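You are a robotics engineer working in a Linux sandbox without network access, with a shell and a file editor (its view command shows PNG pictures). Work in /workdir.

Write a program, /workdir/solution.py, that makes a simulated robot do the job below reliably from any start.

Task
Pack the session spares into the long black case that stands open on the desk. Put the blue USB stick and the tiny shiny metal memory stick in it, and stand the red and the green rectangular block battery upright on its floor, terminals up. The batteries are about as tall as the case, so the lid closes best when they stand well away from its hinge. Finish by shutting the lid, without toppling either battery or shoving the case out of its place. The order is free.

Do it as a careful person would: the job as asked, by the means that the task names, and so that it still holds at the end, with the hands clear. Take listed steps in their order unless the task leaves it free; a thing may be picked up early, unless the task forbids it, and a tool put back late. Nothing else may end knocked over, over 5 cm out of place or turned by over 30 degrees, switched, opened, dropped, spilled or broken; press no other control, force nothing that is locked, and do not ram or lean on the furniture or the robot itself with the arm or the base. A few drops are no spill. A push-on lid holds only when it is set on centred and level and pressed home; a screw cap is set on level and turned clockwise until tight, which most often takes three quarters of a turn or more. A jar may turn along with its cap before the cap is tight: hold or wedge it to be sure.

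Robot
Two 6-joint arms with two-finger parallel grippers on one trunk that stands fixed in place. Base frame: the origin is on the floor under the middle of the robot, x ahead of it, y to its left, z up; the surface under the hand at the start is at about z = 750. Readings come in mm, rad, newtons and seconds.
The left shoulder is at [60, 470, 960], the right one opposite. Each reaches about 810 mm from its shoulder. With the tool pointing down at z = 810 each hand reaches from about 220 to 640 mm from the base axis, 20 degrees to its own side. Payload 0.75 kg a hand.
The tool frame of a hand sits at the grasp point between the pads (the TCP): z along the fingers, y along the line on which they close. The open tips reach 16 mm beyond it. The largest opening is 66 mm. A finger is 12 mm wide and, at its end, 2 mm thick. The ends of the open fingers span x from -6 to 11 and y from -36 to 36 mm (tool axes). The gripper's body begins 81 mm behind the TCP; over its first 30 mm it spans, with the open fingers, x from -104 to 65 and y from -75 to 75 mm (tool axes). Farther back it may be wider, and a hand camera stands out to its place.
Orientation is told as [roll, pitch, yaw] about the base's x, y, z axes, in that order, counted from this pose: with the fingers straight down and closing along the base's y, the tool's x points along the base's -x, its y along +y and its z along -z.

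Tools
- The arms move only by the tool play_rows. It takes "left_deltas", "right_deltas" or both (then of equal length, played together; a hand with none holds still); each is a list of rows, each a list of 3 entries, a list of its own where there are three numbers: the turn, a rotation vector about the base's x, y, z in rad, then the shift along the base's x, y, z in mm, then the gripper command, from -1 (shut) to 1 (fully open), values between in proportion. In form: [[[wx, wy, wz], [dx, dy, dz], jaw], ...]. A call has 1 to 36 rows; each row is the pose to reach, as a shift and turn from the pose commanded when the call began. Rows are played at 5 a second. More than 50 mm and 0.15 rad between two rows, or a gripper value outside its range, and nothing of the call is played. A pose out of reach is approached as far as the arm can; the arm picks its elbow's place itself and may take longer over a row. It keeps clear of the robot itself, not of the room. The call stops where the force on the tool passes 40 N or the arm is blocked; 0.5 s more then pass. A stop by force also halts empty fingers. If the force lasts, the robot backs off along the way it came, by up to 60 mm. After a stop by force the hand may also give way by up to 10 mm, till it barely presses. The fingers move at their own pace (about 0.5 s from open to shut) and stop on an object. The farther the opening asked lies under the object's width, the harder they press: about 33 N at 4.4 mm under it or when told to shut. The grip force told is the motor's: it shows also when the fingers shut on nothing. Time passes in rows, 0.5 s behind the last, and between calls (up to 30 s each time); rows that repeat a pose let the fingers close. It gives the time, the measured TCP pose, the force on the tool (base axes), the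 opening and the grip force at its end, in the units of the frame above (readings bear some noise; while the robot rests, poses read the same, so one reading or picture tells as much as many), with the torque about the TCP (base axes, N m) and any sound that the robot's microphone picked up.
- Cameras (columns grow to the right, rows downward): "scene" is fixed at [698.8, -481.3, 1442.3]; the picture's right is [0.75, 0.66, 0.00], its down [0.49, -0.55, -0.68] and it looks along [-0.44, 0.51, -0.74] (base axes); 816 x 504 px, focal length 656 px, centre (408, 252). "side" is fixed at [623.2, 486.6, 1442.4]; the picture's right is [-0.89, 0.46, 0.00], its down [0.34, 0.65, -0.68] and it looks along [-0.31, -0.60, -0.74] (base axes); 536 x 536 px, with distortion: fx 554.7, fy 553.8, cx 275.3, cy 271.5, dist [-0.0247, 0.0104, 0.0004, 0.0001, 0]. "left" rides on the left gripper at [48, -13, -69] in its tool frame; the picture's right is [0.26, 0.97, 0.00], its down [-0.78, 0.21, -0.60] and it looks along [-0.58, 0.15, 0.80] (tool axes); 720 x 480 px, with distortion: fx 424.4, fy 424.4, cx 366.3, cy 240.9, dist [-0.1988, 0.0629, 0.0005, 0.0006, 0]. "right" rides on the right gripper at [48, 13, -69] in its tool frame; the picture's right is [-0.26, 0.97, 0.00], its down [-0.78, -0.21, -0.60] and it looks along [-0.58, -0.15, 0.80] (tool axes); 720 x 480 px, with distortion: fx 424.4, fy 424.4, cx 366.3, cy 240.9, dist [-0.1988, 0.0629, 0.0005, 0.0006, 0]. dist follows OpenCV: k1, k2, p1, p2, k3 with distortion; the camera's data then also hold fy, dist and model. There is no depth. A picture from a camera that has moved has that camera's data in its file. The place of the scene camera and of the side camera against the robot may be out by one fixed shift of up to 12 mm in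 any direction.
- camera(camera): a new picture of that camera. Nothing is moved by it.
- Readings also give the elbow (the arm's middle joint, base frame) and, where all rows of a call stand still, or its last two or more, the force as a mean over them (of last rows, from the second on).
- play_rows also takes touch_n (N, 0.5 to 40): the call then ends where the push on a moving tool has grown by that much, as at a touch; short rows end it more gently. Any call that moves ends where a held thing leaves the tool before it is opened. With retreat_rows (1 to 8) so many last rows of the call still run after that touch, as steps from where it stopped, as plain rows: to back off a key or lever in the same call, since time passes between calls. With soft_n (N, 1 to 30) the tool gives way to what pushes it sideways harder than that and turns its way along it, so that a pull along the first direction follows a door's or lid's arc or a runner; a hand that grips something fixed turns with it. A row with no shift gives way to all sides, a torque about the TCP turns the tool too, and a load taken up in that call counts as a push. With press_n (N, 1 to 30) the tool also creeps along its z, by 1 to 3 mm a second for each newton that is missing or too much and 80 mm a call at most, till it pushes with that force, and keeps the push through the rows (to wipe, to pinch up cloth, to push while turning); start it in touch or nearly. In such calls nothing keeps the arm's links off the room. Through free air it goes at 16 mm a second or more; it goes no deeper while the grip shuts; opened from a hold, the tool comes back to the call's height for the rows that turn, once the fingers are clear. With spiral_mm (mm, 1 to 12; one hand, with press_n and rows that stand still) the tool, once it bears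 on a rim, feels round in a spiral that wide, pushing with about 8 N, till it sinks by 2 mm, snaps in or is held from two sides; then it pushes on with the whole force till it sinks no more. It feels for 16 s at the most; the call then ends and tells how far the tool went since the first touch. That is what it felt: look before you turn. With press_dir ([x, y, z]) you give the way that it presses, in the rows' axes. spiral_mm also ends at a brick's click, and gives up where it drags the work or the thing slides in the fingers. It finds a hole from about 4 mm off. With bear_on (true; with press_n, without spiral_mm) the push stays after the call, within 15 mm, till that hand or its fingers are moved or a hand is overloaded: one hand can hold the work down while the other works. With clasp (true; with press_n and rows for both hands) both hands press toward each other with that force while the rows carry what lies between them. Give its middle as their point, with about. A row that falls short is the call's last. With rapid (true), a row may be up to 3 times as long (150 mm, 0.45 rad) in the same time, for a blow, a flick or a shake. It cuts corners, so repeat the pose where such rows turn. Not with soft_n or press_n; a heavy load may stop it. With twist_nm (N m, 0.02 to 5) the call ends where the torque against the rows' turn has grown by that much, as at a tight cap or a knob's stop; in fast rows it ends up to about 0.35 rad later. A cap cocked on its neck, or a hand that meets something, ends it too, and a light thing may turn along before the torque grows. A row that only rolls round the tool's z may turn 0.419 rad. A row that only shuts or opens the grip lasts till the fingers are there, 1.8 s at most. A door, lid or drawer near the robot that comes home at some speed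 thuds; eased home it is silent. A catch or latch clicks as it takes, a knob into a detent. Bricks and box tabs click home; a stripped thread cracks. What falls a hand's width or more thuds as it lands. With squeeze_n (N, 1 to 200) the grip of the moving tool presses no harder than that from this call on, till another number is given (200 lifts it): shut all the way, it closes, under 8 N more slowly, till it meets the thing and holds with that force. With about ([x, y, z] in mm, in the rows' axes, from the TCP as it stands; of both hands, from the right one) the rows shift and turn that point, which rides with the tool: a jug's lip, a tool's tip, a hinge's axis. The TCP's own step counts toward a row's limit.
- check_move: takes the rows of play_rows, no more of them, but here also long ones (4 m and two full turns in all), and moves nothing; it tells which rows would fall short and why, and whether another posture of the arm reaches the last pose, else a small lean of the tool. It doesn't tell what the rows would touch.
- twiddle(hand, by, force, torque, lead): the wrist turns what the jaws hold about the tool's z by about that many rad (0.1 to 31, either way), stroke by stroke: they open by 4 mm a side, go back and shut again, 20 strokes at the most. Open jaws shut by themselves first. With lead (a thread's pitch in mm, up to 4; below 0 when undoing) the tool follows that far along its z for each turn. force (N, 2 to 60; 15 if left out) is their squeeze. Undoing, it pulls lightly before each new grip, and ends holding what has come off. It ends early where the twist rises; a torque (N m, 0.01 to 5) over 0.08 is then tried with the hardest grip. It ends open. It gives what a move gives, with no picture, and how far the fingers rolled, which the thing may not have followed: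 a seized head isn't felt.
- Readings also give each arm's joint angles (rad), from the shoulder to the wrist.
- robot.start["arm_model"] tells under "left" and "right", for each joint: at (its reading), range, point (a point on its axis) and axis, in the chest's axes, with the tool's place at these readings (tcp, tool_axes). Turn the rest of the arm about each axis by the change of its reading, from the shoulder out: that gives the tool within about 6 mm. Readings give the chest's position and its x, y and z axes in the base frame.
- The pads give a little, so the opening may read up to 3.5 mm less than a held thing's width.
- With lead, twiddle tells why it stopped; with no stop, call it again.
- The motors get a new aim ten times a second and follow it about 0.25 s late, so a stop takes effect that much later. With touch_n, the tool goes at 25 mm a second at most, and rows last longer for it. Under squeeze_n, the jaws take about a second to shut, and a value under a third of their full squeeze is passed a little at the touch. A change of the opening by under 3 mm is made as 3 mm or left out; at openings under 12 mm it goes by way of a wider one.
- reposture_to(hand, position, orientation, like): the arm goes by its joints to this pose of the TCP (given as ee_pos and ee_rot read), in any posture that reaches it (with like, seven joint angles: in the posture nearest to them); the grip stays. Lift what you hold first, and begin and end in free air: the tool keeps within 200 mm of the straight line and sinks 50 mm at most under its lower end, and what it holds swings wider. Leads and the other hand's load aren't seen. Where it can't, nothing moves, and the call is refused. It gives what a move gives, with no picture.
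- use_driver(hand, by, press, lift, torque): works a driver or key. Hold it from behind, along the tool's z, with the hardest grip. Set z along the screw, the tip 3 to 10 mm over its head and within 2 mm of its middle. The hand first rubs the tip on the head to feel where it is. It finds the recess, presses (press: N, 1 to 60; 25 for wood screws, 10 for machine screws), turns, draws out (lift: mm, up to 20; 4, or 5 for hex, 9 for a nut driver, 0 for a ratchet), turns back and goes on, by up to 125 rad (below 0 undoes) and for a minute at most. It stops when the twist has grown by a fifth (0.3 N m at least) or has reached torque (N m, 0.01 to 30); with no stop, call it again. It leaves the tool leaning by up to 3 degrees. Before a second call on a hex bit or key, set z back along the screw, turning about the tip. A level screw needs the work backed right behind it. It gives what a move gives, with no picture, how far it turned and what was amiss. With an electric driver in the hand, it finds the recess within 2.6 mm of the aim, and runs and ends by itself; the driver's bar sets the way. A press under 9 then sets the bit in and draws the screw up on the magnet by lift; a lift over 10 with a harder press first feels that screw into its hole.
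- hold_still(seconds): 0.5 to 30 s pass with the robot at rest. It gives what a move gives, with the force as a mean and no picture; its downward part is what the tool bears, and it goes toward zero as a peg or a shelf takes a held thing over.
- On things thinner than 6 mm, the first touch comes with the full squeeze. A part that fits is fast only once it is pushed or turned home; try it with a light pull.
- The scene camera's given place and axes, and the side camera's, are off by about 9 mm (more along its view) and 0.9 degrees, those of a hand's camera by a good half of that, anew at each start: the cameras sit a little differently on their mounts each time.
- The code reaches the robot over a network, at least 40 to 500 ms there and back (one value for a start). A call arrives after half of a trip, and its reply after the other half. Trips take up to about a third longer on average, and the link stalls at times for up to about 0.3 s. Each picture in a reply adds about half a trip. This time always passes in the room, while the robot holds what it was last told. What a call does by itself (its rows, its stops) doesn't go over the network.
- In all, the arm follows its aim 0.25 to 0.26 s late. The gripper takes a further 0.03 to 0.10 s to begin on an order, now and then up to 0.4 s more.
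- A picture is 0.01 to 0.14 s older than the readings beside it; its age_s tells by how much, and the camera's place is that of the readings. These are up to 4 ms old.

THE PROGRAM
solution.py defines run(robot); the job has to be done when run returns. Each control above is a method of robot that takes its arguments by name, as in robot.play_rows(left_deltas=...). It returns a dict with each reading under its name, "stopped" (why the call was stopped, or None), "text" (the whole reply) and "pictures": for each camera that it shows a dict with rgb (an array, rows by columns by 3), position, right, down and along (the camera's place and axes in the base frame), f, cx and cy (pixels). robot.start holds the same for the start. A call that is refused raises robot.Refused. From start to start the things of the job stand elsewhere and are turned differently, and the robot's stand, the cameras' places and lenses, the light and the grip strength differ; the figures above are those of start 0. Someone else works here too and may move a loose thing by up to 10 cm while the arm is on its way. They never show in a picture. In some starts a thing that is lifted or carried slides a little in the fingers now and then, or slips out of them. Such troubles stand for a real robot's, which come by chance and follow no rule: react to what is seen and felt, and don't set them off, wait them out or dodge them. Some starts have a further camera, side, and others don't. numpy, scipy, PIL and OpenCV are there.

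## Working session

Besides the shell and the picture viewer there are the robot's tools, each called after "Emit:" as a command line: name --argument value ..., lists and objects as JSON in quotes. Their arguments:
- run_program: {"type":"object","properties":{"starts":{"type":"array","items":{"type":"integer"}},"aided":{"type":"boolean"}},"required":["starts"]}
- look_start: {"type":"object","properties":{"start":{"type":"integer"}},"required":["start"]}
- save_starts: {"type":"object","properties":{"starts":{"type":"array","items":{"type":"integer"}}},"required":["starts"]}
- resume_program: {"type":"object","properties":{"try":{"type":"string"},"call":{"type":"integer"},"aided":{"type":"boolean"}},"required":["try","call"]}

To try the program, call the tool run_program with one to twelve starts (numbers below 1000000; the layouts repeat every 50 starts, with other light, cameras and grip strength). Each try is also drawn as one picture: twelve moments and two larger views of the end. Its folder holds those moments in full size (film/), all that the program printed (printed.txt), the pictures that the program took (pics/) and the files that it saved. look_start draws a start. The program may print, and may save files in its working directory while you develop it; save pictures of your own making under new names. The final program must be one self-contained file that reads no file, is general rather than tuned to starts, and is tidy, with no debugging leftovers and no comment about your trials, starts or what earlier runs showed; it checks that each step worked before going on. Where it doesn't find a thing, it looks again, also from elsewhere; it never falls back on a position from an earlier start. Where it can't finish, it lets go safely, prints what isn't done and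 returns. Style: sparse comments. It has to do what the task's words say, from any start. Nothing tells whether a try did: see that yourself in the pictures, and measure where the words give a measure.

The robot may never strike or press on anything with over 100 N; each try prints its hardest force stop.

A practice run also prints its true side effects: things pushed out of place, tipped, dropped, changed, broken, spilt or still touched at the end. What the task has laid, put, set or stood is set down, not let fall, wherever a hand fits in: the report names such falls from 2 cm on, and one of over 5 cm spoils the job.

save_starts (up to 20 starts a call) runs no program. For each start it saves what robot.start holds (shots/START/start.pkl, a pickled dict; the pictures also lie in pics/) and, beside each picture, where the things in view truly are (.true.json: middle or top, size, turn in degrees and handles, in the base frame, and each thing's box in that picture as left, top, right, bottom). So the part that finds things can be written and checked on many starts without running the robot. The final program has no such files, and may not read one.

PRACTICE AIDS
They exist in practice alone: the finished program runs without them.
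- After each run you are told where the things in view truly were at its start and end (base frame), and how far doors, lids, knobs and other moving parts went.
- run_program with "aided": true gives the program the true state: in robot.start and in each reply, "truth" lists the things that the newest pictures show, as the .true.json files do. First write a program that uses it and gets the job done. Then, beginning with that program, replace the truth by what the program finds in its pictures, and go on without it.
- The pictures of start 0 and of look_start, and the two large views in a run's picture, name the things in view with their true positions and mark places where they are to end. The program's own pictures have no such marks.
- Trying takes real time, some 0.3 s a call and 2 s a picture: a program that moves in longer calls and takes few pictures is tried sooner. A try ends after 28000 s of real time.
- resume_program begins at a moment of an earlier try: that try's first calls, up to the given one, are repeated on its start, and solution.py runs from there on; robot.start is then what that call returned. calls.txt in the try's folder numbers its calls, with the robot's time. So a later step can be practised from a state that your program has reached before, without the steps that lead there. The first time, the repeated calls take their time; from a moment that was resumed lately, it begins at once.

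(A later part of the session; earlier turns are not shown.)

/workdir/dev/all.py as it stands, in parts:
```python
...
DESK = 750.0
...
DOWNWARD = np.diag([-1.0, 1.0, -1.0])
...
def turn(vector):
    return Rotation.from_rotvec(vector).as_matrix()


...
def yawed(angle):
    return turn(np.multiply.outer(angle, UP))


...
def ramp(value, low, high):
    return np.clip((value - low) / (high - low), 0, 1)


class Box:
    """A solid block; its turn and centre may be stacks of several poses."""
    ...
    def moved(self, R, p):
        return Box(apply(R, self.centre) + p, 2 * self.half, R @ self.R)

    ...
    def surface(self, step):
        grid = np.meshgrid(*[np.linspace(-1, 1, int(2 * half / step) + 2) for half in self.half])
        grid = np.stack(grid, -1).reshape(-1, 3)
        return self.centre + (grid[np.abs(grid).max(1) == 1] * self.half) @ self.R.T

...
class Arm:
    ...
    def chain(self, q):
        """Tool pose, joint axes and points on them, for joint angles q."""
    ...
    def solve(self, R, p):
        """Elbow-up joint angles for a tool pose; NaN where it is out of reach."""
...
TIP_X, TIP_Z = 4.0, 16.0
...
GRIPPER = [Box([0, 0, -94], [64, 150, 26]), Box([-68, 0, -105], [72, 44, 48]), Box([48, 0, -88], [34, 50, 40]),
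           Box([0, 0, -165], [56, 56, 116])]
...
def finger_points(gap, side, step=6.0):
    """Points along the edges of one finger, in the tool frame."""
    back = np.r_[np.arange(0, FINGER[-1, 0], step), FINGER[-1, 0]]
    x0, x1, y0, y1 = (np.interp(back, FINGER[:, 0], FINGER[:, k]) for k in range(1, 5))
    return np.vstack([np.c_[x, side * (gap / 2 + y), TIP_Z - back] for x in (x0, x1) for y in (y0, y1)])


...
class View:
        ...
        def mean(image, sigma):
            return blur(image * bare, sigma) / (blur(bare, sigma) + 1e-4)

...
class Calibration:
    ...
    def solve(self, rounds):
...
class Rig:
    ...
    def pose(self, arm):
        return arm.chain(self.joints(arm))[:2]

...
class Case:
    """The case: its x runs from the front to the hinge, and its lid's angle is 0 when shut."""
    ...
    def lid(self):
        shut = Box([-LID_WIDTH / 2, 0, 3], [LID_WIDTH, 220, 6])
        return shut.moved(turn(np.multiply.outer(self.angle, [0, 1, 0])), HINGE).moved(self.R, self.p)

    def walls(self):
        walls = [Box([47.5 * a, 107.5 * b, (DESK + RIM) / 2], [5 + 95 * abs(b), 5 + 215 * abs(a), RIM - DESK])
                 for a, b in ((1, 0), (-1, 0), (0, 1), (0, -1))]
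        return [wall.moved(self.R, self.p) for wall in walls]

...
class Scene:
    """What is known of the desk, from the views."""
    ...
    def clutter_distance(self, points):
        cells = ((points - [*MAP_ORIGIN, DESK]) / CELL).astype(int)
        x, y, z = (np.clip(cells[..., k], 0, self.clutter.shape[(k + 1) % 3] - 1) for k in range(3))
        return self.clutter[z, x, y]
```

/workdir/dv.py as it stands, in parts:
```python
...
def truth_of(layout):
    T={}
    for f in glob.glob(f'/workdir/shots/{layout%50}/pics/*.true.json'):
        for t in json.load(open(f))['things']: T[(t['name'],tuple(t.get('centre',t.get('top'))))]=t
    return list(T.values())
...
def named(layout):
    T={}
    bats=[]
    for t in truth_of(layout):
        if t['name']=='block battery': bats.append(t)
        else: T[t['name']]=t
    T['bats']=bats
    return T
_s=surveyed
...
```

```bash
cd /workdir; cat src/c_rig.py src/d_scene.py
```

```text
class Rig:
    """Moves the arms along paths of true joint angles, and takes calibrated pictures."""

    # how far a joint trails its command: by friction, and by its share of the hand's weight
    FRICTION = np.array([3, 16.5, 6.5, 2.4, 3, 4]) / 1000
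    SAG = np.array([0, -16, -3, -19, -14, 0]) / 1000

    def __init__(self, robot):
        self.robot, self.reading = robot, robot.start
        self.arms = {name: Arm(name, robot.start) for name in HANDS}
        self.calibration = Calibration(self.arms)
        self.fixed = [name for name in robot.start["pictures"] if name not in HANDS]
        self.clicked = False
        for arm in self.arms.values():
            arm.opening, arm.way = WIDEST, np.zeros(6)
            self.track(arm)
        for name in HANDS:
            self.calibration.add(View(name, robot.start["pictures"][name], self.reading, self.arms[name]))

    def track(self, arm):
        """Reckon the commanded pose from the readings of an arm that rests in free air."""
        arm.goal = joints_of(self.reading, arm)
        arm.command = arm.goal + self.FRICTION * arm.way + self.SAG * arm.moments(arm.goal)

    def joints(self, arm):
        q = joints_of(self.reading, arm)
        return q + arm.offsets(q)

    def pose(self, arm):
        return arm.chain(self.joints(arm))[:2]

    def gap(self, arm):
        return self.reading[arm.name + "_finger_gap"]

    def commands(self, arm, path, step):
        """Commanded joint angles, row by row, that make the arm follow a path."""
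        commands, way = [arm.command], arm.way
        goals = resample(arm, np.vstack([arm.goal, path - arm.offsets(path)]), step, min(step / 200, 0.11))
        for goal, change in zip(goals[1:], np.diff(goals, axis=0)):
            way = np.clip(way + change / 0.002, -1, 1)
            commands.append(goal + self.FRICTION * way + self.SAG * arm.moments(goal))
        arm.goal, arm.way = goals[-1], way
        return resample(arm, np.array(commands), 45, 0.135)[1:]

    def send(self, rows):
        try:
            self.reading = self.robot.play_rows(**{arm.name + "_deltas": deltas for arm, deltas in rows.items()})
        except self.robot.Refused as refusal:
            raise Trouble(f"a move was refused: {refusal}")
        self.clicked |= "click" in str(self.reading.get("heard"))
        if self.reading["stopped"]:
            for arm in rows:
                arm.goal = arm.command = joints_of(self.reading, arm)
                arm.way = np.clip(-self.SAG * arm.moments(arm.goal) / self.FRICTION, -1, 1)
            raise Trouble(self.reading["stopped"])

    def move(self, paths, step=25.0, touching=False):
        """Play paths, with rows at most step mm apart; a move that ends touching keeps its push."""
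        commands = {arm: self.commands(arm, np.atleast_2d(path), step) for arm, path in paths.items()}
        count = max(map(len, commands.values())) + 1
        for first in range(0, count, 36):
            rows = {}
            for arm, qs in commands.items():
                part = qs[np.minimum(np.arange(first, min(first + 36, count)), len(qs) - 1)]
                R, p = arm.chain(np.vstack([arm.command, part]))[:2]
                rows[arm] = [[list(w), list(d), jaw_of(arm.opening)] for w, d in zip(turn_of(R[1:] @ R[0].T), p[1:] - p[0])]
                arm.command = part[-1]
            self.send(rows)
            for arm in paths:
                if np.linalg.norm(arm.chain(arm.command)[1] - read_pose(self.reading, arm)[1]) > 45:
                    self.track(arm)
                    raise Trouble(f"the {arm.name} arm fell short")
        if not touching:
            for arm in paths:
                self.track(arm)

    def settle(self, arm, q, within=1.2):
        R, p = arm.chain(q)[:2]
        for _ in range(3):
            now_R, now_p = self.pose(arm)
            if np.linalg.norm(now_p - p) < within and np.linalg.norm(turn_of(now_R @ R.T)) < within / 100:
                break
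            self.move({arm: q}, 8)

    def grip(self, arm, opening, rows=3):
        openings = np.r_[np.linspace(self.gap(arm), opening, rows + 1)[1:], opening]
        arm.opening = opening
        self.send({arm: [[[0.0] * 3, [0.0] * 3, jaw_of(width)] for width in openings]})

    def look(self, name, refine=True):
        picture = self.robot.camera(camera=name)["pictures"][name]
        view = View(name, picture, self.reading, self.arms.get(name))
        self.calibration.add(view)
        if refine and view.arm:
            self.calibration.refine(view)
        return view

    def rest(self, arm):
        return arm.solve(aimed(-45 * arm.side), np.array([320, 380 * arm.side, DESK + 215]))

    def survey(self):
        """Look at the desk from several sides, and calibrate with those pictures."""
        arms = list(self.arms.values())
        for x, y, yaw, pitch in ((370, 230, 0, 0), (450, 250, 80, 0), (560, 230, 150, -20)):
            self.move({arm: arm.solve(aimed(-yaw * arm.side, 0, pitch), np.array([x, y * arm.side, DESK + 215]))
                       for arm in arms})
            for name in HANDS:
                self.look(name, False)
        self.move({arm: self.rest(arm) for arm in arms})
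        for name in list(HANDS) + self.fixed:
            self.look(name, False)
        self.calibration.restart()


def jaw_of(opening):
    return float(np.clip(2 * opening / WIDEST - 1, -1, 1))


def resample(arm, path, step, angle):
    """A path of joint angles, filled in so that the tool's steps stay under a length and an angle."""
    R, p = arm.chain(path)[:2]
    turns = np.maximum(np.linalg.norm(turn_of(R[1:] @ R[:-1].transpose(0, 2, 1)), axis=1), 0.7 * np.abs(np.diff(path, axis=0)).max(1))
    counts = np.maximum(np.linalg.norm(np.diff(p, axis=0), axis=1) / step, turns / angle).astype(int) + 1
    return np.vstack([path[:1]] + [np.linspace(a, b, n + 1)[1:] for a, b, n in zip(path, path[1:], counts)])


FLOOR, RIM = DESK + 5, DESK + 52
HINGE = np.array([50.0, 0.0, RIM])
LID_WIDTH, LID_OPEN = 104.0, np.radians(115)
CELL = 6


def outline_of(half):
    """Points on a block's twelve edges: place, direction, the two faces met there, and length stood for."""
    rows = []
    for a, b, c in ((0, 1, 2), (1, 2, 0), (2, 0, 1)):
        count = min(int(half[a] / 3.5) + 1, 10)
        for t in 0.85 * ((2 * np.arange(count) + 1) / count - 1):
            for first in (np.eye(3)[b], -np.eye(3)[b]):
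                for second in (np.eye(3)[c], -np.eye(3)[c]):
                    rows.append(np.r_[(t * np.eye(3)[a] + first + second) * half, np.eye(3)[a], first, second, 2 * half[a] / count])
    rows = np.array(rows)
    return rows[:, :3], rows[:, 3:6], rows[:, 6:9], rows[:, 9:12], rows[:, 12]


def contrast(view, box, outline, paint, reach, behind_case):
    """How much more paint lies inside than outside of a block's outline, by point; with weights and normals."""
    points, along, first, second, length = outline
    eye = (view.t - box.centre)[:, None] @ box.R
    normals = np.cross(along, unit(points - eye))
    weight = length * np.linalg.norm(normals, axis=-1) * ((dot(first, eye - points) > 0) != (dot(second, eye - points) > 0))
    normals = unit(normals) * np.sign(dot(normals, first + second))[..., None]
    to_camera = box.R.transpose(0, 2, 1) @ view.R
    local = (points - eye) @ to_camera
    pixels = view.pixels(local)
    outward = view.pixels(local + normals @ to_camera) - pixels
    scale = np.linalg.norm(outward, axis=-1, keepdims=True)
    weight = weight * np.minimum(scale[..., 0], 3) * (sample(view.clear, pixels) > 0)
    if behind_case:
        weight = weight * (sample(view.depth, pixels / 3) > local[..., 2] - 3)
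    outward = unit(outward) * np.maximum(reach * scale, 1.5)
    shades = sample(view.paints[paint], pixels + np.multiply.outer([-1, -0.4, 0.4, 1], outward)).astype(float)
    return (shades[0] + shades[1] - shades[2] - shades[3]) / 510, weight, normals


class Fit:
    """Fits blocks, made from a few numbers by a function, to the outlines of one paint in several views."""

    def __init__(self, blocks, views, paint, behind_case=True, lowest=0.0):
        self.blocks, self.views, self.paint, self.behind_case, self.lowest = blocks, views, paint, behind_case, lowest
        self.outlines = None

    def terms(self, guesses, reach):
        boxes = self.blocks(guesses)
        self.outlines = self.outlines or [outline_of(box.half) for box in boxes]
        terms = []
        for box, outline in zip(boxes, self.outlines):
            high = box.centre[:, 2:] + box.R[:, 2] @ outline[0].T > self.lowest
            for view in self.views:
                rise, weight, normals = contrast(view, box, outline, self.paint, reach, self.behind_case)
                terms.append((rise, weight * high, normals))
        return [np.concatenate(part, 1) for part in zip(*terms)]

    def scores(self, guesses, reach):
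        rise, weight, _ = self.terms(guesses, reach)
        return dot(rise, weight) / (weight.sum(1) + 0.3 * weight.sum(1).max() + 10)

    def best(self, guesses, reach):
        return guesses[self.scores(guesses, reach).argmax()]

    def polish(self, guess, steps, reaches):
        """Climb by ever finer steps; steps are given for a reach of one mm."""
        moves = np.stack(np.meshgrid(*[[0, -1, 1]] * len(guess)), -1).reshape(-1, len(guess))
        moves = moves[np.abs(moves).sum(1) <= 3] * steps
        for reach in reaches:
            for _ in range(6):
                before, guess = guess, self.best(guess + reach * moves, max(reach, 1.5))
                if np.array_equal(before, guess):
                    break
        return guess

    def quality(self, guess):
        """From 0 to 1: how well the outline shows, its worst side counting for half; and how much of it is in view."""
        rise, weight, normals = (part[0] for part in self.terms(guess[None], 4.0))
        sides = np.hstack([normals[:, :2], -normals[:, :2]]).argmax(1)
        by_side = (np.bincount(sides, rise * weight, 4) + 2) / (np.bincount(sides, weight, 4) + 5)
        return (rise @ weight / (weight.sum() + 15) + by_side.min()) / 2, weight.sum()


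class Case:
    """The case: its x runs from the front to the hinge, and its lid's angle is 0 when shut."""

    def __init__(self, numbers):
        x, y, yaw, self.angle = self.numbers = np.asarray(numbers, float)
        self.R, self.p = yawed(yaw), np.array([x, y, 0 * x]).T

    def point(self, local):
        return np.asarray(local, float) @ self.R.T + self.p

    def local(self, points):
        return (points - self.p) @ self.R

    def body(self):
        return Box([0, 0, (DESK + RIM) / 2], [100, 220, RIM - DESK]).moved(self.R, self.p)

    def lid(self):
        shut = Box([-LID_WIDTH / 2, 0, 3], [LID_WIDTH, 220, 6])
        return shut.moved(turn(np.multiply.outer(self.angle, [0, 1, 0])), HINGE).moved(self.R, self.p)

    def walls(self):
        walls = [Box([47.5 * a, 107.5 * b, (DESK + RIM) / 2], [5 + 95 * abs(b), 5 + 215 * abs(a), RIM - DESK])
                 for a, b in ((1, 0), (-1, 0), (0, 1), (0, -1))]
        return [wall.moved(self.R, self.p) for wall in walls]

    def holds(self, point):
        return bool((np.abs(self.local(np.r_[point[:2], 0])[:2]) < [45, 105]).all())


class Thing:
    """One of the things to pack. shown is the size of its upper part that has the paint."""

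    def __init__(self, name, paint, size, shown, standing=False):
        self.name, self.paint, self.size, self.shown, self.standing = name, paint, np.array(size, float), shown, standing
        self.box = None

    def postures(self):
        return [[0, 1, 2], [2, 0, 1], [2, 1, 0]] if self.standing else [[0, 1, 2]]


class Scene:
    """What is known of the desk, from the views."""

    def __init__(self, rig):
        self.rig, self.case, self.clutter = rig, None, None
        self.things = [Thing("the red battery", "red", [26, 18, 48], [25.5, 17, 46], True),
                       Thing("the green battery", "green", [26, 18, 48], [25, 17, 46], True),
                       Thing("the USB stick", "blue", [70, 18, 9], [44, 16.5, 2]),
                       Thing("the memory stick", "grey", [40, 12, 5], [39.5, 11.5, 0.2])]

    def mask_robot(self, view):
        solids = []
        for arm in self.rig.arms.values():
            if arm is not view.arm:
                q = joints_of(view.reading, arm)
                R, p, _, points = arm.chain(q + arm.offsets(q))
                gap = view.reading[arm.name + "_finger_gap"]
                parts = [finger_points(gap, side) for side in (-1, 1)] + [box.corners() for box in GRIPPER]
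                solids += [part @ R.T + p for part in parts]
                solids += [np.vstack([points[k] + 38 * CUBE, points[k + 1] + 38 * CUBE]) for k in (1, 2, 3)]
        clear = ~(view.own_fingers(8) | view.cover(solids, 3))
        view.clear = cv2.erode(clear.astype(np.uint8), disk(3), borderValue=0)
        rows, cols = np.mgrid[:clear.shape[0]:3, :clear.shape[1]:3]
        view.sight = view.rays(np.c_[cols.ravel(), rows.ravel()]).reshape(rows.shape + (3,)).astype(np.float32)

    def mask_case(self, view):
        depth = np.min([box.entry(view.t, view.sight) for box in self.case.walls() + [self.case.lid()]], axis=0)
        view.depth = cv2.erode(depth.astype(np.float32), disk(1))

    def case_fit(self, views):
        def blocks(guesses):
            case = Case(guesses.T)
            return [case.body().grown(-0.75), case.lid().grown(-0.75)]
        return Fit(blocks, views, "black", False, RIM - 7)

    def find_case(self, views, centre, radius, angle):
        """The best fitting case within a radius, with its lid at an angle, and how well it fits."""
        def blocks(guesses):
            case = Case(guesses.T)
            return [Box([0, 0, RIM - 1], [100, 220, 2]).moved(case.R, case.p), case.lid()]

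        rough, fine = Fit(blocks, views, "grey", False), self.case_fit(views)
        steps = np.arange(-radius, radius + 1, 20)
        grid = np.stack(np.meshgrid(centre[0] + steps, centre[1] + steps, [-0.3, 0, 0.3], [angle]), -1).reshape(-1, 4)
        guess = rough.polish(rough.best(grid, 22), [1, 1, 0.006, 0], [12, 6, 3])
        guess = fine.polish(guess, [1, 1, 0.006, 0], [3, 1.5, 0.7])
        return Case(guess), fine.scores(guess[None], 4.0)[0]

    def thing_fit(self, thing, posture, base, views):
        shown = np.array(thing.shown)[posture]
        level = base + (shown[2] / 2 if thing.standing else 0.6 * thing.size[2])
        return Fit(lambda g: [Box(np.c_[g[:, :2], np.full(len(g), level)], shown, yawed(g[:, 2]))], views, thing.paint)

    def fit_thing(self, thing, posture, spot, views):
        """The thing in one posture near a spot: how well it fits, how much of it is in view, and its block."""
        base = FLOOR if self.case.holds(spot) else DESK
        fit, guess = self.thing_fit(thing, posture, base, views), np.r_[spot[:2], 0]
        for shift, count, reach in ((7, 8, 7), (3, 12, 3)):
            grid = np.meshgrid([-shift, 0, shift], [-shift, 0, shift], np.arange(count) * np.pi / count)
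            guess = fit.best(guess + np.stack(grid, -1).reshape(-1, 3), reach)
            guess = fit.polish(guess, [1, 1, 0.05], [reach / 2, reach / 4, 0.5][:2 + (reach < 5)])
        size = thing.size[posture]
        return (*fit.quality(guess), Box([*guess[:2], base + size[2] / 2], size, yawed(guess[2])))

    def spots(self, paint, level, views, centre, radius):
        """Small patches of a paint on a level plane, the likeliest first."""
        total, weight = np.zeros(MAP_SHAPE, np.float32), np.full(MAP_SHAPE, 0.5, np.float32)
        for view in views:
            open_sight = (level - view.t[2]) / np.minimum(view.sight[..., 2], -1e-3) < view.depth
            seen = view.clear * cv2.resize(open_sight.astype(np.uint8), view.clear.shape[::-1])
            total += view.flatten(view.paints[paint] * seen, level) / np.float32(255)
            weight += view.flatten(seen, level)
        share = (total / weight) ** 2
        patchy = blur(share, 4) - blur(share, 13)
        peaks = np.argwhere((patchy == cv2.dilate(patchy, np.ones((25, 25)))) & (patchy > 0.03))
        peaks = peaks[np.argsort(-patchy[tuple(peaks.T)])] + MAP_ORIGIN
        return peaks[np.linalg.norm(peaks - centre[:2], axis=1) < radius]

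    def search(self, thing, views, centre, radius):
        """Candidates for a thing, the best first."""
        found = []
        for posture in thing.postures():
            spots = self.spots(thing.paint, DESK + 0.65 * thing.size[posture][2], views, centre, radius)
            found += [self.fit_thing(thing, posture, spot, views) for spot in spots[:10 if thing.paint == "grey" else 3]]
        return sorted(found, key=lambda item: -item[0])

    def map_clutter(self, views):
        """Distances to whatever else stands on the desk, on a coarse grid: space that no view sees the desk through."""
        known = [box.corners() for box in [self.case.body(), self.case.lid()] + [t.box for t in self.things if t.box]]
        marks = []
        for view in views:
            odd = (np.max([view.paints[name] for name in ("grey", "red", "green")], axis=0) > 70) & (view.paints["blue"] < 128)
            fresh = view.clear * ~view.cover(known, 6)
            marks.append(np.dstack([fresh * odd, fresh * ~odd, fresh]).astype(np.uint8))
        levels = []
        for height in CELL * np.arange(0.5, 22):
            odd, bare, _ = np.moveaxis(sum(view.flatten(mark, DESK + height)[CELL // 2::CELL, CELL // 2::CELL]
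                                           for view, mark in zip(views, marks)), -1, 0)
            if not levels:
                below = np.zeros(odd.shape, np.uint8)
                cv2.fillConvexPoly(below, cv2.convexHull(cv2.findNonZero(((bare > 1) & (bare > 3 * odd)).astype(np.uint8))), 1)
                below = cv2.erode(below, disk(2))
            filled = (odd >= 2) & (odd > 1.5 * bare) if height < 40 else (odd >= 2) & (odd > 4 * bare)
            levels.append(filled & (below > 0))
            below = cv2.dilate(np.any(levels[-3:], axis=0).astype(np.uint8), disk(1))
        filled = np.logical_or.accumulate(levels[::-1])[::-1]
        self.clutter = CELL * (ndimage.distance_transform_edt(~np.pad(filled, ((0, 8), (0, 0), (0, 0)))) - 0.5)
        return filled

    def clutter_distance(self, points):
        cells = ((points - [*MAP_ORIGIN, DESK]) / CELL).astype(int)
        x, y, z = (np.clip(cells[..., k], 0, self.clutter.shape[(k + 1) % 3] - 1) for k in range(3))
        return self.clutter[z, x, y]
```

```bash
cd /workdir; cat devwrap.py dv.py t2.py e5.py; ls dev | head -80; ls runs 2>/dev/null || ls -d */
```

```text
import pickle,traceback,time as _time
np.set_printoptions(precision=1,suppress=True,linewidth=200)
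OUT=open('out.txt','w')
def say(*a): print(*a,file=OUT,flush=True)
def _pack(r):
    r=dict(r)
    if r.get('pictures'): r['pictures']={c:dict(p,rgb=cv2.imencode('.png',np.asarray(p['rgb'],np.uint8))[1]) for c,p in r['pictures'].items()}
    return r
class Logged:
    def __init__(s,robot):
        s._r=robot; s.start=robot.start; s.Refused=robot.Refused; s._f=open('log2.pkl','wb'); s.n=0; s.truth=robot.start.get('truth'); s.known={}
        pickle.dump(('start',{},_pack(robot.start)),s._f)
    def __getattr__(s,name):
        def call(**kw):
            r=getattr(s._r,name)(**kw); s.n+=1; s.truth=r.get('truth',s.truth)
            pickle.dump((name,kw,_pack(r)),s._f); s._f.flush()
            if r.get('stopped') or r.get('heard'): say('  call',s.n,'t',r.get('t'),r.get('stopped'),r.get('heard'))
            return r
        return call
_run=run
def run(robot):
    global LOGGED
    LOGGED=Logged(robot)
    _run(LOGGED)
import glob,pickle,time,json,sys,os
src=''.join(open(f).read() for f in sorted(glob.glob('/workdir/src/[a-y]_*.py')))
open('/workdir/dev/all.py','w').write(src)
exec(compile(src,'/workdir/dev/all.py','exec'))
np.set_printoptions(precision=2,suppress=True,linewidth=200)
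def load_log(run):
    L=[]
    with open(f'/workdir/runs/{run}/log2.pkl','rb') as f:
        while 1:
            try: n,kw,r=pickle.load(f)
            except EOFError: break
            if r.get('pictures'): r['pictures']={c:dict(p,rgb=cv2.imdecode(p['rgb'],1)) for c,p in r['pictures'].items()}
            L.append((n,kw,r))
    return L
class End(BaseException): pass
class Replay:
    class Refused(Exception): pass
    def __init__(s,run,stop=None): s.L=load_log(run); s.start=s.L[0][2]; s.n=0; s.stop=stop
    def __getattr__(s,name):
        if name.startswith('_'): raise AttributeError(name)
        def call(**kw):
            s.n+=1
            if s.n>=len(s.L) or s.n==s.stop or s.L[s.n][0]!=name or kw.get('camera')!=s.L[s.n][1].get('camera'): raise End(s.n)
            return s.L[s.n][2]
        return call
def truth_of(layout):
    T={}
    for f in glob.glob(f'/workdir/shots/{layout%50}/pics/*.true.json'):
        for t in json.load(open(f))['things']: T[(t['name'],tuple(t.get('centre',t.get('top'))))]=t
    return list(T.values())
RUNS=sorted(r.split('/')[-2] for r in glob.glob('/workdir/runs/00[89]_*/log2.pkl'))
def surveyed(run):
    f=f'/workdir/dev/rig_{run}.pkl'
    if os.path.exists(f): return pickle.load(open(f,'rb'))
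    rig=Rig(Replay(run)); rig.survey(); rig.robot=None; pickle.dump(rig,open(f,'wb')); return rig
def show(ims,n,name='m'):
    ims=[np.dstack([i]*3) if i.ndim==2 else i[...,::-1] for i in ims]
    ims=[np.clip(i,0,255).astype(np.uint8) for i in ims]
    while len(ims)%n: ims.append(ims[0]*0)
    cv2.imwrite(f'/workdir/dev/{name}.png',np.vstack([np.hstack(ims[k:k+n]) for k in range(0,len(ims),n)]))
def tbox(t,shrink=0): return np.array(t['centre'])+(CUBE*(np.array(t['size'])/2-shrink))@yawed(np.radians(t['yaw'])).T
def named(layout):
    T={}
    bats=[]
    for t in truth_of(layout):
        if t['name']=='block battery': bats.append(t)
        else: T[t['name']]=t
    T['bats']=bats
    return T
_s=surveyed
def surveyed(run):
    rig=_s(run)
    for v in rig.calibration.views: v.sort_colours()
    return rig
EDG=[(i,j) for i in range(8) for j in range(i) if np.abs(CUBE[i]-CUBE[j]).sum()==2]
def draw(v,boxes,im=None,col=(0,255,255),k=1):
    im=(v.rgb if im is None else im).copy()
    for b in boxes:
        c=b.corners()
        for i,j in EDG: cv2.polylines(im,[np.round((v.project(np.linspace(c[i],c[j],12))+.5)*k*8-4).astype(np.int32)],False,col,1,cv2.LINE_AA,3)
    return im
def crop(v,p,rad,size,boxes=(),paint=None,gamma=.6):
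    u=v.project(np.array(p,float)); r=max(8,rad*v.focal[0]/np.linalg.norm(p-v.t)); k=size/2/r
    im=(255*(v.rgb/255.)**gamma).astype(np.uint8) if paint is None else np.dstack([v.paints[paint]]*3)
    im=cv2.warpAffine(im,np.array([[k,0,size/2-k*u[0]],[0,k,size/2-k*u[1]]]),(size,size))
    for b in boxes:
        c=b.corners()
        for i,j in EDG: cv2.polylines(im,[np.round(np.clip((v.project(np.linspace(c[i],c[j],12))-u)*k+size/2,-3e3,3e3)*8).astype(np.int32)],False,(0,255,255),1,cv2.LINE_AA,3)
    return im
exec(open('dv.py').read())
np.set_printoptions(precision=1,suppress=True,linewidth=200,sign=' ')
def err(box,ts):
    t=min(ts,key=lambda t:np.linalg.norm(t['centre']-box.centre)); d=(box.centre-t['centre'])
    return '(%5.1f %5.1f %3.0f°)'%(d[0],d[1],(np.degrees(np.arctan2(box.R[1,0],box.R[0,0]))-t['yaw']+90)%180-90)
for r in RUNS[int(sys.argv[1]):int(sys.argv[2])]:
    rig=surveyed(r); T=named(int(r.split('start')[1])); t0=time.time()
    sc=Scene(rig); V=[v for i,v in enumerate(rig.calibration.views) if rig.calibration.support(i)]
    for v in V: sc.mask_robot(v)
    sc.case,q=sc.find_case(V,[430,0],180,LID_OPEN)
    for v in V: sc.mask_case(v)
    n=sc.case.numbers; o='%2s %.2f (%5.1f %5.1f %4.1f %3.0f)'%(r[9:],q,*(n[:2]-T['microphone case']['centre'][:2]),*np.degrees(n[2:]))
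    for th,ts in zip(sc.things,(T['bats'],T['bats'],[T['usb stick']],[T['memory stick']])):
        f=[((a,b),c) for a,b,c in sc.search(th,V,sc.case.p,450)]; far=[x for x in f[1:] if np.linalg.norm(x[1].centre-f[0][1].centre)>20 or (x[1].half!=f[0][1].half).any()]
        o+='|%.2f/%.2f%s'%(f[0][0][0],far[0][0][0] if far else 0,err(f[0][1],ts)); th.box=f[0][1]
    t1=time.time(); F=sc.map_clutter(V); print(o,'%.0f %.0f'%(t1-t0,time.time()-t1),flush=True); np.save(f'dev/h_{r}.npy',F.sum(0))
    pickle.dump((sc.case,sc.things),open(f'dev/sc_{r}.pkl','wb')); np.save(f'dev/cl_{r}.npy',sc.clutter)


def run(robot):
    rig=Rig(robot); rig.calibration.restart=lambda:0; rig.survey()
S.pkl
a.txt
all.py
b.txt
cl_008_start2.npy
cl_009_start1.npy
cl_009_start11.npy
cl_009_start12.npy
cl_009_start13.npy
cl_009_start22.npy
cl_009_start23.npy
cl_009_start27.npy
cl_009_start31.npy
cl_009_start36.npy
cl_009_start38.npy
cl_009_start6.npy
cl_009_start7.npy
h_008_start2.npy
h_009_start1.npy
h_009_start11.npy
h_009_start12.npy
h_009_start13.npy
h_009_start22.npy
h_009_start23.npy
h_009_start27.npy
h_009_start31.npy
h_009_start36.npy
h_009_start38.npy
h_009_start6.npy
h_009_start7.npy
m.png
m1.png
m2.png
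rig_008_start2.pkl
rig_009_start1.pkl
rig_009_start11.pkl
rig_009_start12.pkl
rig_009_start13.pkl
rig_009_start22.pkl
rig_009_start23.pkl
rig_009_start27.pkl
rig_009_start31.pkl
rig_009_start36.pkl
rig_009_start38.pkl
rig_009_start6.pkl
rig_009_start7.pkl
sc_008_start2.pkl
sc_009_start1.pkl
sc_009_start11.pkl
sc_009_start12.pkl
sc_009_start13.pkl
sc_009_start22.pkl
sc_009_start23.pkl
sc_009_start27.pkl
sc_009_start31.pkl
sc_009_start36.pkl
sc_009_start38.pkl
sc_009_start6.pkl
sc_009_start7.pkl
003_start0
004_start0
004_start3
004_start5
005_start4
006_start4
007_start1
007_start2
007_start3
008_start2
009_start1
009_start11
009_start12
009_start13
009_start22
009_start23
009_start27
009_start31
009_start36
009_start38
009_start6
009_start7
```

View /workdir/start0/pics/000_scene.png

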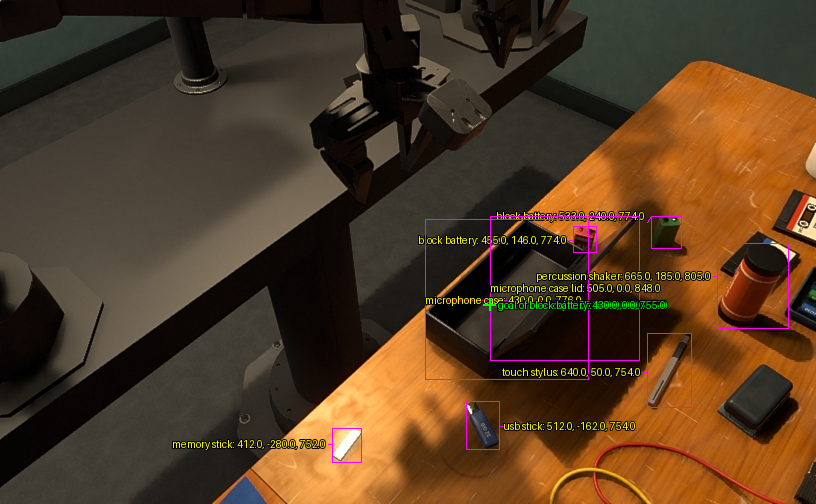

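```bash
cd /workdir; cat > t5.py <<'E'
exec(open('dv.py').read())
for l in range(40):
    T=named(l); c=np.array(T['microphone case']['centre'][:2])
    f=lambda t:'(%4.0f %4.0f %4.0f°)'%(*(np.array(t['centre'][:2])-c),t['yaw']) if t else '-'
    print(l,c.round(),*[f(b) for b in T['bats']],'U',f(T.get('usb stick')),'M',f(T.get('memory stick')))
print([ (t['name'],t.get('size')) for t in truth_of(0)])
E
python t5.py
```

```text
0 [430.   0.] (  25  146   19°) ( 103  240 -134°) U (  82 -162  153°) M ( -18 -280   99°)
1 [480.   0.] ( -66  247 -137°) ( 135  158  -10°) U ( -37 -202  -78°) M ( 107 -253   20°)
2 [430. -50.] (  33  169  111°) ( 160  140   30°) U ( -27 -319    1°) M (  95  -64 -121°)
3 [430.   0.] ( -58  228   94°) ( 135  188    3°) U (  43 -170   60°) M (  30 -312 -115°)
4 [380.   0.] (   6  167 -138°) (  92  136   62°) U (  24 -160  173°) M (  78 -223   -5°)
5 [380.   0.] ( -38  163  143°) (  55  150   96°) U (  30 -332  130°) M ( 119 -284  -99°)
6 [380.   0.] (  37  145   59°) ( 171   89  100°) U (  72 -206   27°) M (  36 -329   60°)
7 [380.   0.] ( -62  142  -99°) ( 144   94 -133°) U ( -56 -273  -46°) M (  51 -213   50°)
8 [380.   0.] (  51  197  113°) ( 147   93   80°) U ( -23 -188   39°) M (  11 -259  -45°)
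9 [380.   0.] ( -17  219  147°) ( 162  179  -52°) U (  70 -164  -74°) M (  23 -251   76°)
10 [480. -50.] ( -25  176   26°) ( 117  233   43°) U ( -49 -149   -8°) M ( -12 -209  -17°)
11 [430.   0.] (  32  145 -151°) ( 155   99  -76°) U ( 144 -227 -159°) M ( -22 -135   18°)
12 [480. -50.] ( -17  229  -10°) (  42  195 -171°) U ( -53 -287  169°) M ( 117 -153  121°)
13 [430.   0.] ( -10  219   11°) (  80  239  129°) U ( -45 -244  114°) M ( 103  -59 -102°)
14 [380.   0.] ( -65  158 -170°) (  88  144  -65°) U ( -52 -167   93°) M ( 175 -306  111°)
15 [380.   0.] ( -15  228   42°) (  77  209 -141°) U (  19 -157   78°) M (  83 -271   -9°)
16 [380.   0.] (  -4  171  102°) (  74  221  165°) U (  -6 -219  160°) M ( 106 -132  -56°)
17 [430.   0.] ( -43  170  -32°) (  96  135   34°) U (  18 -189   65°) M ( 127 -167 -132°)
18 [480.   0.] ( -66  223   68°) (  51  183  -81°) U ( 119 -126 -163°) M ( 100 -188 -103°)
19 [430.   0.] ( -22  206 -163°) ( 127  164   47°) U ( -53 -220  -36°) M ( 164 -279  125°)
20 [480.   0.] (   6  158  -71°) (  66  230  108°) U ( -31 -156  140°) M ( 105 -313  -69°)
21 [430. -50.] (  14  219 -137°) ( 146  175  -83°) U ( -13 -283 -159°) M ( 138 -239 -114°)
22 [430. -50.] ( -54  133  172°) (  19  245  -19°) U ( -22 -213    1°) M ( 124 -112 -176°)
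23 [480. -50.] (   2  223 -151°) (  27  179   59°) U ( -12 -305   80°) M (  93  -59 -138°)
24 [430.   0.] ( -51  212 -114°) (  99  162  -56°) U ( 113 -199    0°) M ( -54 -227   96°)
25 [430.   0.] ( -19  192   21°) ( 156  113   26°) U ( 115 -266 -129°) M ( -39 -145  145°)
26 [430. -50.] ( -62  233 -150°) (  38  249  -97°) U ( -42 -141   14°) M (  95 -313 -151°)
27 [430. -50.] ( -25  222   88°) ( 133  146  -72°) U (  95 -257   47°) M (  84 -102  119°)
28 [380.   0.] ( -45  244 -111°) (  36  175   84°) U (  66 -205  100°) M (  31 -270   88°)
29 [430.   0.] (  27  177  -86°) ( 137  132  130°) U ( 134 -133  -80°) M (  21 -291   64°)
30 [480. -50.] ( -59  159 -162°) (  34  135  -18°) U ( -10 -242   98°) M (  84 -135  -22°)
31 [280.  50.] (  -1  154  -72°) ( 169  169 -133°) U ( 100 -132  178°) M (  54 -269  -40°)
32 [480.   0.] ( -61  152    4°) (  70  241   20°) U (  46 -270   97°) M ( 144 -172   74°)
33 [480.   0.] (   2  182  150°) ( 104  180   21°) U (  26 -340 -168°) M (  74 -256   96°)
34 [430.   0.] (  32  181  111°) ( 143  191  -26°) U (   1 -256  -94°) M (  55 -229 -108°)
35 [480.   0.] (  16  160  -87°) (  86  149   45°) U (  16 -198  -66°) M (  39 -327 -123°)
36 [380.   0.] (  41  157   61°) ( 122  100   90°) U ( 125 -171  101°) M (  96 -258  -51°)
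37 [430.   0.] ( -47  212   -2°) ( 103  222 -132°) U (  28 -278 -130°) M (  91 -255   76°)
38 [480.   0.] (  27  238  151°) (  71  140    3°) U (   7 -222  146°) M ( 122 -123  -86°)
39 [430.   0.] (  36  160   61°) (  58  217 -171°) U (  70 -316   60°) M (  26 -157   -9°)
[('usb stick', [58.0, 18.0, 9.0]), ('microphone case inside', [210.0, 90.0]), ('memory stick', [40.0, 12.0, 5.0]), ('block battery', [26.0, 18.0, 48.0]), ('block battery', [26.0, 18.0, 48.0]), ('microphone case lid', None), ('microphone case', [220.0, 100.0, 52.0]), ('percussion shaker', [44.0, 44.0, 110.0]), ('touch stylus', [125.0, 10.0, 8.0])]
```

```bash
cd /workdir; cat > src/e_plan.py <<'E'


PLINTH = Box([0, 0, 780], [320, 1400, 110])
LONGEST_SPAN = 588.0


class Space:
    """Tells how freely an arm moves among the things on the desk, with an opening and maybe a load."""

    def __init__(self, scene, arm, gap, load=None, ignore=(), lid=True):
        self.scene, self.arm = scene, arm
        fingers = [finger_points(gap, side) for side in (-1, 1)]
        middles = [finger.reshape(2, -1, 3).mean(0) for finger in fingers]
        self.points = np.vstack(fingers + middles + [box.surface(18) for box in GRIPPER])
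        self.margins = 1.5 + 0.07 * (TIP_Z - self.points[:, 2])
        if load:
            self.points = np.vstack([self.points, load.surface(7)])
            self.margins = np.r_[self.margins, np.full(len(self.points) - len(self.margins), 1.5)]
        self.margins = np.r_[self.margins, np.full(8, 45.0)]
        other = next(a for a in scene.rig.arms.values() if a is not arm)
        self.solids = scene.case.walls() + [scene.case.lid()] * lid + [PLINTH]
        self.solids += [thing.box for thing in scene.things if thing.box and thing not in ignore]
        self.solids += [Box([-20, 0, -110], [200, 180, 280]).moved(*scene.rig.pose(other))]

    def room(self, q, landing=False):
        """The least distance to anything, beyond the margins; when landing, the tips and the load may touch down."""
        flat, least = q.reshape(-1, 6), []
        for part in np.array_split(flat, len(flat) // 64 + 1):
            R, p, _, joints = self.arm.chain(part)
            forearm = np.linspace(joints[:, 4], joints[:, 2], 8, axis=1)
            points = np.concatenate([self.points @ R.transpose(0, 2, 1) + p[:, None], forearm], 1)
            height = np.where(landing & (self.margins < 3), np.inf, points[..., 2] - DESK)
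            distance = np.minimum(height, self.scene.clutter_distance(points))
            low, high = points.min((0, 1)), points.max((0, 1))
            for solid in self.solids:
                corners = solid.corners()
                if (corners.min(0) < high + 60).all() and (corners.max(0) > low - 60).all():
                    distance = np.minimum(distance, solid.distance(points))
            least.append((distance - self.margins).min(1))
        return np.concatenate(least).reshape(q.shape[:-1])


def strain(arm, q):
    """A cost for postures near the ends of the arm's range; infinite beyond them."""
    read = q - arm.errors[:6]
    spare = np.minimum(read - arm.range[:, 0], arm.range[:, 1] - read).min(-1)
    bend, pitch = np.moveaxis(((q - arm.zero) * arm.signs)[..., [2, 4]], -1, 0)
    upper, fore, _ = arm.lengths
    span = np.sqrt(upper ** 2 + fore ** 2 + 2 * upper * fore * np.cos(bend))
    cost = 2 * ramp(span, 520, LONGEST_SPAN) ** 2 + ramp(pitch, 0.7, 0.3) ** 2 + ramp(spare, 0.35, 0.08) ** 2
    return np.where((span < LONGEST_SPAN) & (pitch > 0.3) & (spare > 0.08), cost, np.inf)
E
cat > t6.py <<'E'
exec(open('dv.py').read())
np.set_printoptions(precision=1,suppress=True,linewidth=200,sign=' ')
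def scene_of(r):
    rig=_s(r); sc=Scene(rig); sc.case,sc.things=pickle.load(open(f'dev/sc_{r}.pkl','rb')); sc.clutter=np.load(f'dev/cl_{r}.npy'); return sc
for r in ['008_start2','009_start13','009_start23','009_start27','009_start22','009_start38']:
    sc=scene_of(r); arm=sc.rig.arms['right']; th=sc.things[3]
    if r[-1]=='2': print(arm.lengths)
    for ang in (115,90,70,0):
        sc.case=Case([*sc.case.numbers[:3],np.radians(ang)])
        sp=Space(sc,arm,26,ignore=[th])
        g=np.array(np.meshgrid(np.arange(0,360,15),np.arange(-45,46,7.5),np.arange(-45,46,7.5))).reshape(3,-1).T
        a=np.radians(g)
        R=yawed(a[:,0])@turn(a[:,2,None]*[1,0,0])@turn(a[:,1,None]*[0,1,0])@DOWNWARD
        p=np.r_[th.box.centre[:2],DESK+2]-R@[TIP_X,0,TIP_Z]
        q=arm.solve(R,p); ok=np.isfinite(strain(arm,q)); t0=time.time()
        room=np.full(len(q),-99.); room[ok]=sp.room(q[ok],True)
        mis=np.abs((g[:,0]-np.degrees(np.arctan2(th.box.R[1,0],th.box.R[0,0]))+90)%180-90)
        o=f'{r[9:]} lid {ang} reach {ok.sum()} free {(room>0).sum()} |'
        for rl in (0,15,30,45):
            k=np.where(np.abs(g[:,2])<=rl,room,-99).argmax(); o+=f' roll<={rl}: {room[k]:.0f} {g[k]} m{mis[k]:.0f};'
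        print(o,'%.1fs'%(time.time()-t0))
E
python t6.py
```

```text
[ 305.9  300.   199.7]
2 lid 115 reach 1442 free 0 | roll<=0: -8 [  0.  -37.5   0. ] m60; roll<=15: -7 [120.  -45.   -7.5] m60; roll<=30: -6 [120. -45. -30.] m60; roll<=45: -6 [120. -45. -30.] m60; 0.3s
2 lid 90 reach 1442 free 2 | roll<=0: 1 [105. -45.   0.] m45; roll<=15: 1 [105. -45.   0.] m45; roll<=30: 1 [105. -45.   0.] m45; roll<=45: 1 [105. -45.   0.] m45; 0.3s
2 lid 70 reach 1442 free 17 | roll<=0: 4 [105. -45.   0.] m45; roll<=15: 5 [120.  -45.   -7.5] m60; roll<=30: 7 [210.   0. -30.] m30; roll<=45: 7 [210.   0. -30.] m30; 0.3s
2 lid 0 reach 1442 free 143 | roll<=0: 11 [ 180.    0.    0.] m60; roll<=15: 14 [180.   -7.5 -15. ] m60; roll<=30: 14 [180.   -7.5 -15. ] m60; roll<=45: 14 [180.   -7.5 -15. ] m60; 0.3s
13 lid 115 reach 1076 free 0 | roll<=0: -10 [  0. -45.   0.] m78; roll<=15: -10 [  0. -45.   0.] m78; roll<=30: -6 [ 75.  -45.   22.5] m3; roll<=45: -6 [ 75.  -45.   22.5] m3; 0.2s
13 lid 90 reach 1076 free 0 | roll<=0: -4 [ 90. -45.   0.] m12; roll<=15: -3 [105.  -45.   -7.5] m27; roll<=30: -3 [105.  -45.   -7.5] m27; roll<=45: -3 [105.  -45.   -7.5] m27; 0.2s
13 lid 70 reach 1076 free 4 | roll<=0: -4 [ 285.    37.5    0. ] m27; roll<=15: 1 [105.  -45.   -7.5] m27; roll<=30: 1 [105.  -45.   -7.5] m27; roll<=45: 1 [105.  -45.   -7.5] m27; 0.2s
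13 lid 0 reach 1076 free 99 | roll<=0: 12 [ 285.   30.    0.] m27; roll<=15: 15 [180.   0. -15.] m78; roll<=30: 15 [180.   0. -15.] m78; roll<=45: 15 [180.   0. -15.] m78; 0.2s
23 lid 115 reach 1054 free 0 | roll<=0: -9 [  0. -45.   0.] m42; roll<=15: -9 [ 15. -45. -15.] m27; roll<=30: -9 [105. -45. -30.] m63; roll<=45: -7 [135.  -37.5 -37.5] m87; 0.2s
23 lid 90 reach 1054 free 0 | roll<=0: -9 [ 90. -45.   0.] m48; roll<=15: -7 [ 90.  -45.    7.5] m48; roll<=30: -7 [ 90.  -45.    7.5] m48; roll<=45: -6 [  0.   0.  45.] m42; 0.2s
23 lid 70 reach 1054 free 0 | roll<=0: -9 [ 90. -45.   0.] m48; roll<=15: -7 [105.  -45.   -7.5] m63; roll<=30: -7 [105.  -45.   -7.5] m63; roll<=45: -4 [195.    7.5 -45. ] m27; 0.2s
23 lid 0 reach 1054 free 15 | roll<=0: -3 [ 270.    22.5    0. ] m48; roll<=15: 2 [ 90.  -45.    7.5] m48; roll<=30: 5 [  0.    0.   22.5] m42; roll<=45: 5 [  0.    0.   22.5] m42; 0.2s
27 lid 115 reach 1898 free 12 | roll<=0: -7 [ 270.    37.5    0. ] m30; roll<=15: 1 [105. -45. -15.] m15; roll<=30: 3 [165.  -30.  -22.5] m45; roll<=45: 3 [165.  -30.  -22.5] m45; 0.3s
27 lid 90 reach 1898 free 38 | roll<=0: 2 [ 300.    37.5    0. ] m0; roll<=15: 5 [105.  -45.    7.5] m15; roll<=30: 6 [180.  -22.5 -22.5] m60; roll<=45: 6 [180.  -22.5 -22.5] m60; 0.3s
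27 lid 70 reach 1898 free 109 | roll<=0: 12 [ 315.   30.    0.] m15; roll<=15: 12 [ 315.   30.    0.] m15; roll<=30: 12 [ 315.   30.    0.] m15; roll<=45: 12 [ 315.   30.    0.] m15; 0.3s
27 lid 0 reach 1898 free 289 | roll<=0: 14 [135. -30.   0.] m15; roll<=15: 16 [180.  -15.   -7.5] m60; roll<=30: 16 [180.  -15.   -7.5] m60; roll<=45: 16 [180.  -15.   -7.5] m60; 0.3s
[ 305.8  300.   199.8]
22 lid 115 reach 1593 free 78 | roll<=0: 5 [ 270.    37.5    0. ] m86; roll<=15: 11 [ 90.  -30.    7.5] m86; roll<=30: 11 [ 90.  -30.    7.5] m86; roll<=45: 11 [ 90.  -30.    7.5] m86; 0.2s
22 lid 90 reach 1593 free 215 | roll<=0: 18 [ 300.   15.    0.] m64; roll<=15: 18 [ 300.   15.    0.] m64; roll<=30: 18 [ 300.   15.    0.] m64; roll<=45: 18 [ 300.   15.    0.] m64; 0.2s
22 lid 70 reach 1593 free 334 | roll<=0: 21 [ 300.     7.5    0. ] m64; roll<=15: 21 [ 300.     7.5    0. ] m64; roll<=30: 21 [ 300.     7.5    0. ] m64; roll<=45: 21 [ 300.     7.5    0. ] m64; 0.2s
22 lid 0 reach 1593 free 629 | roll<=0: 23 [ 345.    0.    0.] m19; roll<=15: 23 [ 345.    0.    0.] m19; roll<=30: 23 [ 345.    0.    0.] m19; roll<=45: 23 [ 345.    0.    0.] m19; 0.2s
38 lid 115 reach 845 free 34 | roll<=0: 5 [ 255.    37.5    0. ] m20; roll<=15: 8 [ 75.  -37.5   7.5] m20; roll<=30: 8 [ 75.  -37.5   7.5] m20; roll<=45: 8 [ 75.  -37.5   7.5] m20; 0.1s
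38 lid 90 reach 845 free 75 | roll<=0: 12 [ 75.  -37.5   0. ] m20; roll<=15: 12 [ 270.    22.5    7.5] m5; roll<=30: 12 [ 270.    22.5    7.5] m5; roll<=45: 12 [ 270.    22.5    7.5] m5; 0.1s
38 lid 70 reach 845 free 125 | roll<=0: 12 [ 75.  -37.5   0. ] m20; roll<=15: 12 [ 270.    22.5    7.5] m5; roll<=30: 12 [ 270.    22.5    7.5] m5; roll<=45: 12 [ 270.    22.5    7.5] m5; 0.1s
38 lid 0 reach 845 free 258 | roll<=0: 17 [ 75.  -22.5   0. ] m20; roll<=15: 17 [ 75.  -22.5   0. ] m20; roll<=30: 17 [ 75.  -22.5   0. ] m20; roll<=45: 17 [ 75.  -22.5   0. ] m20; 0.1s
```

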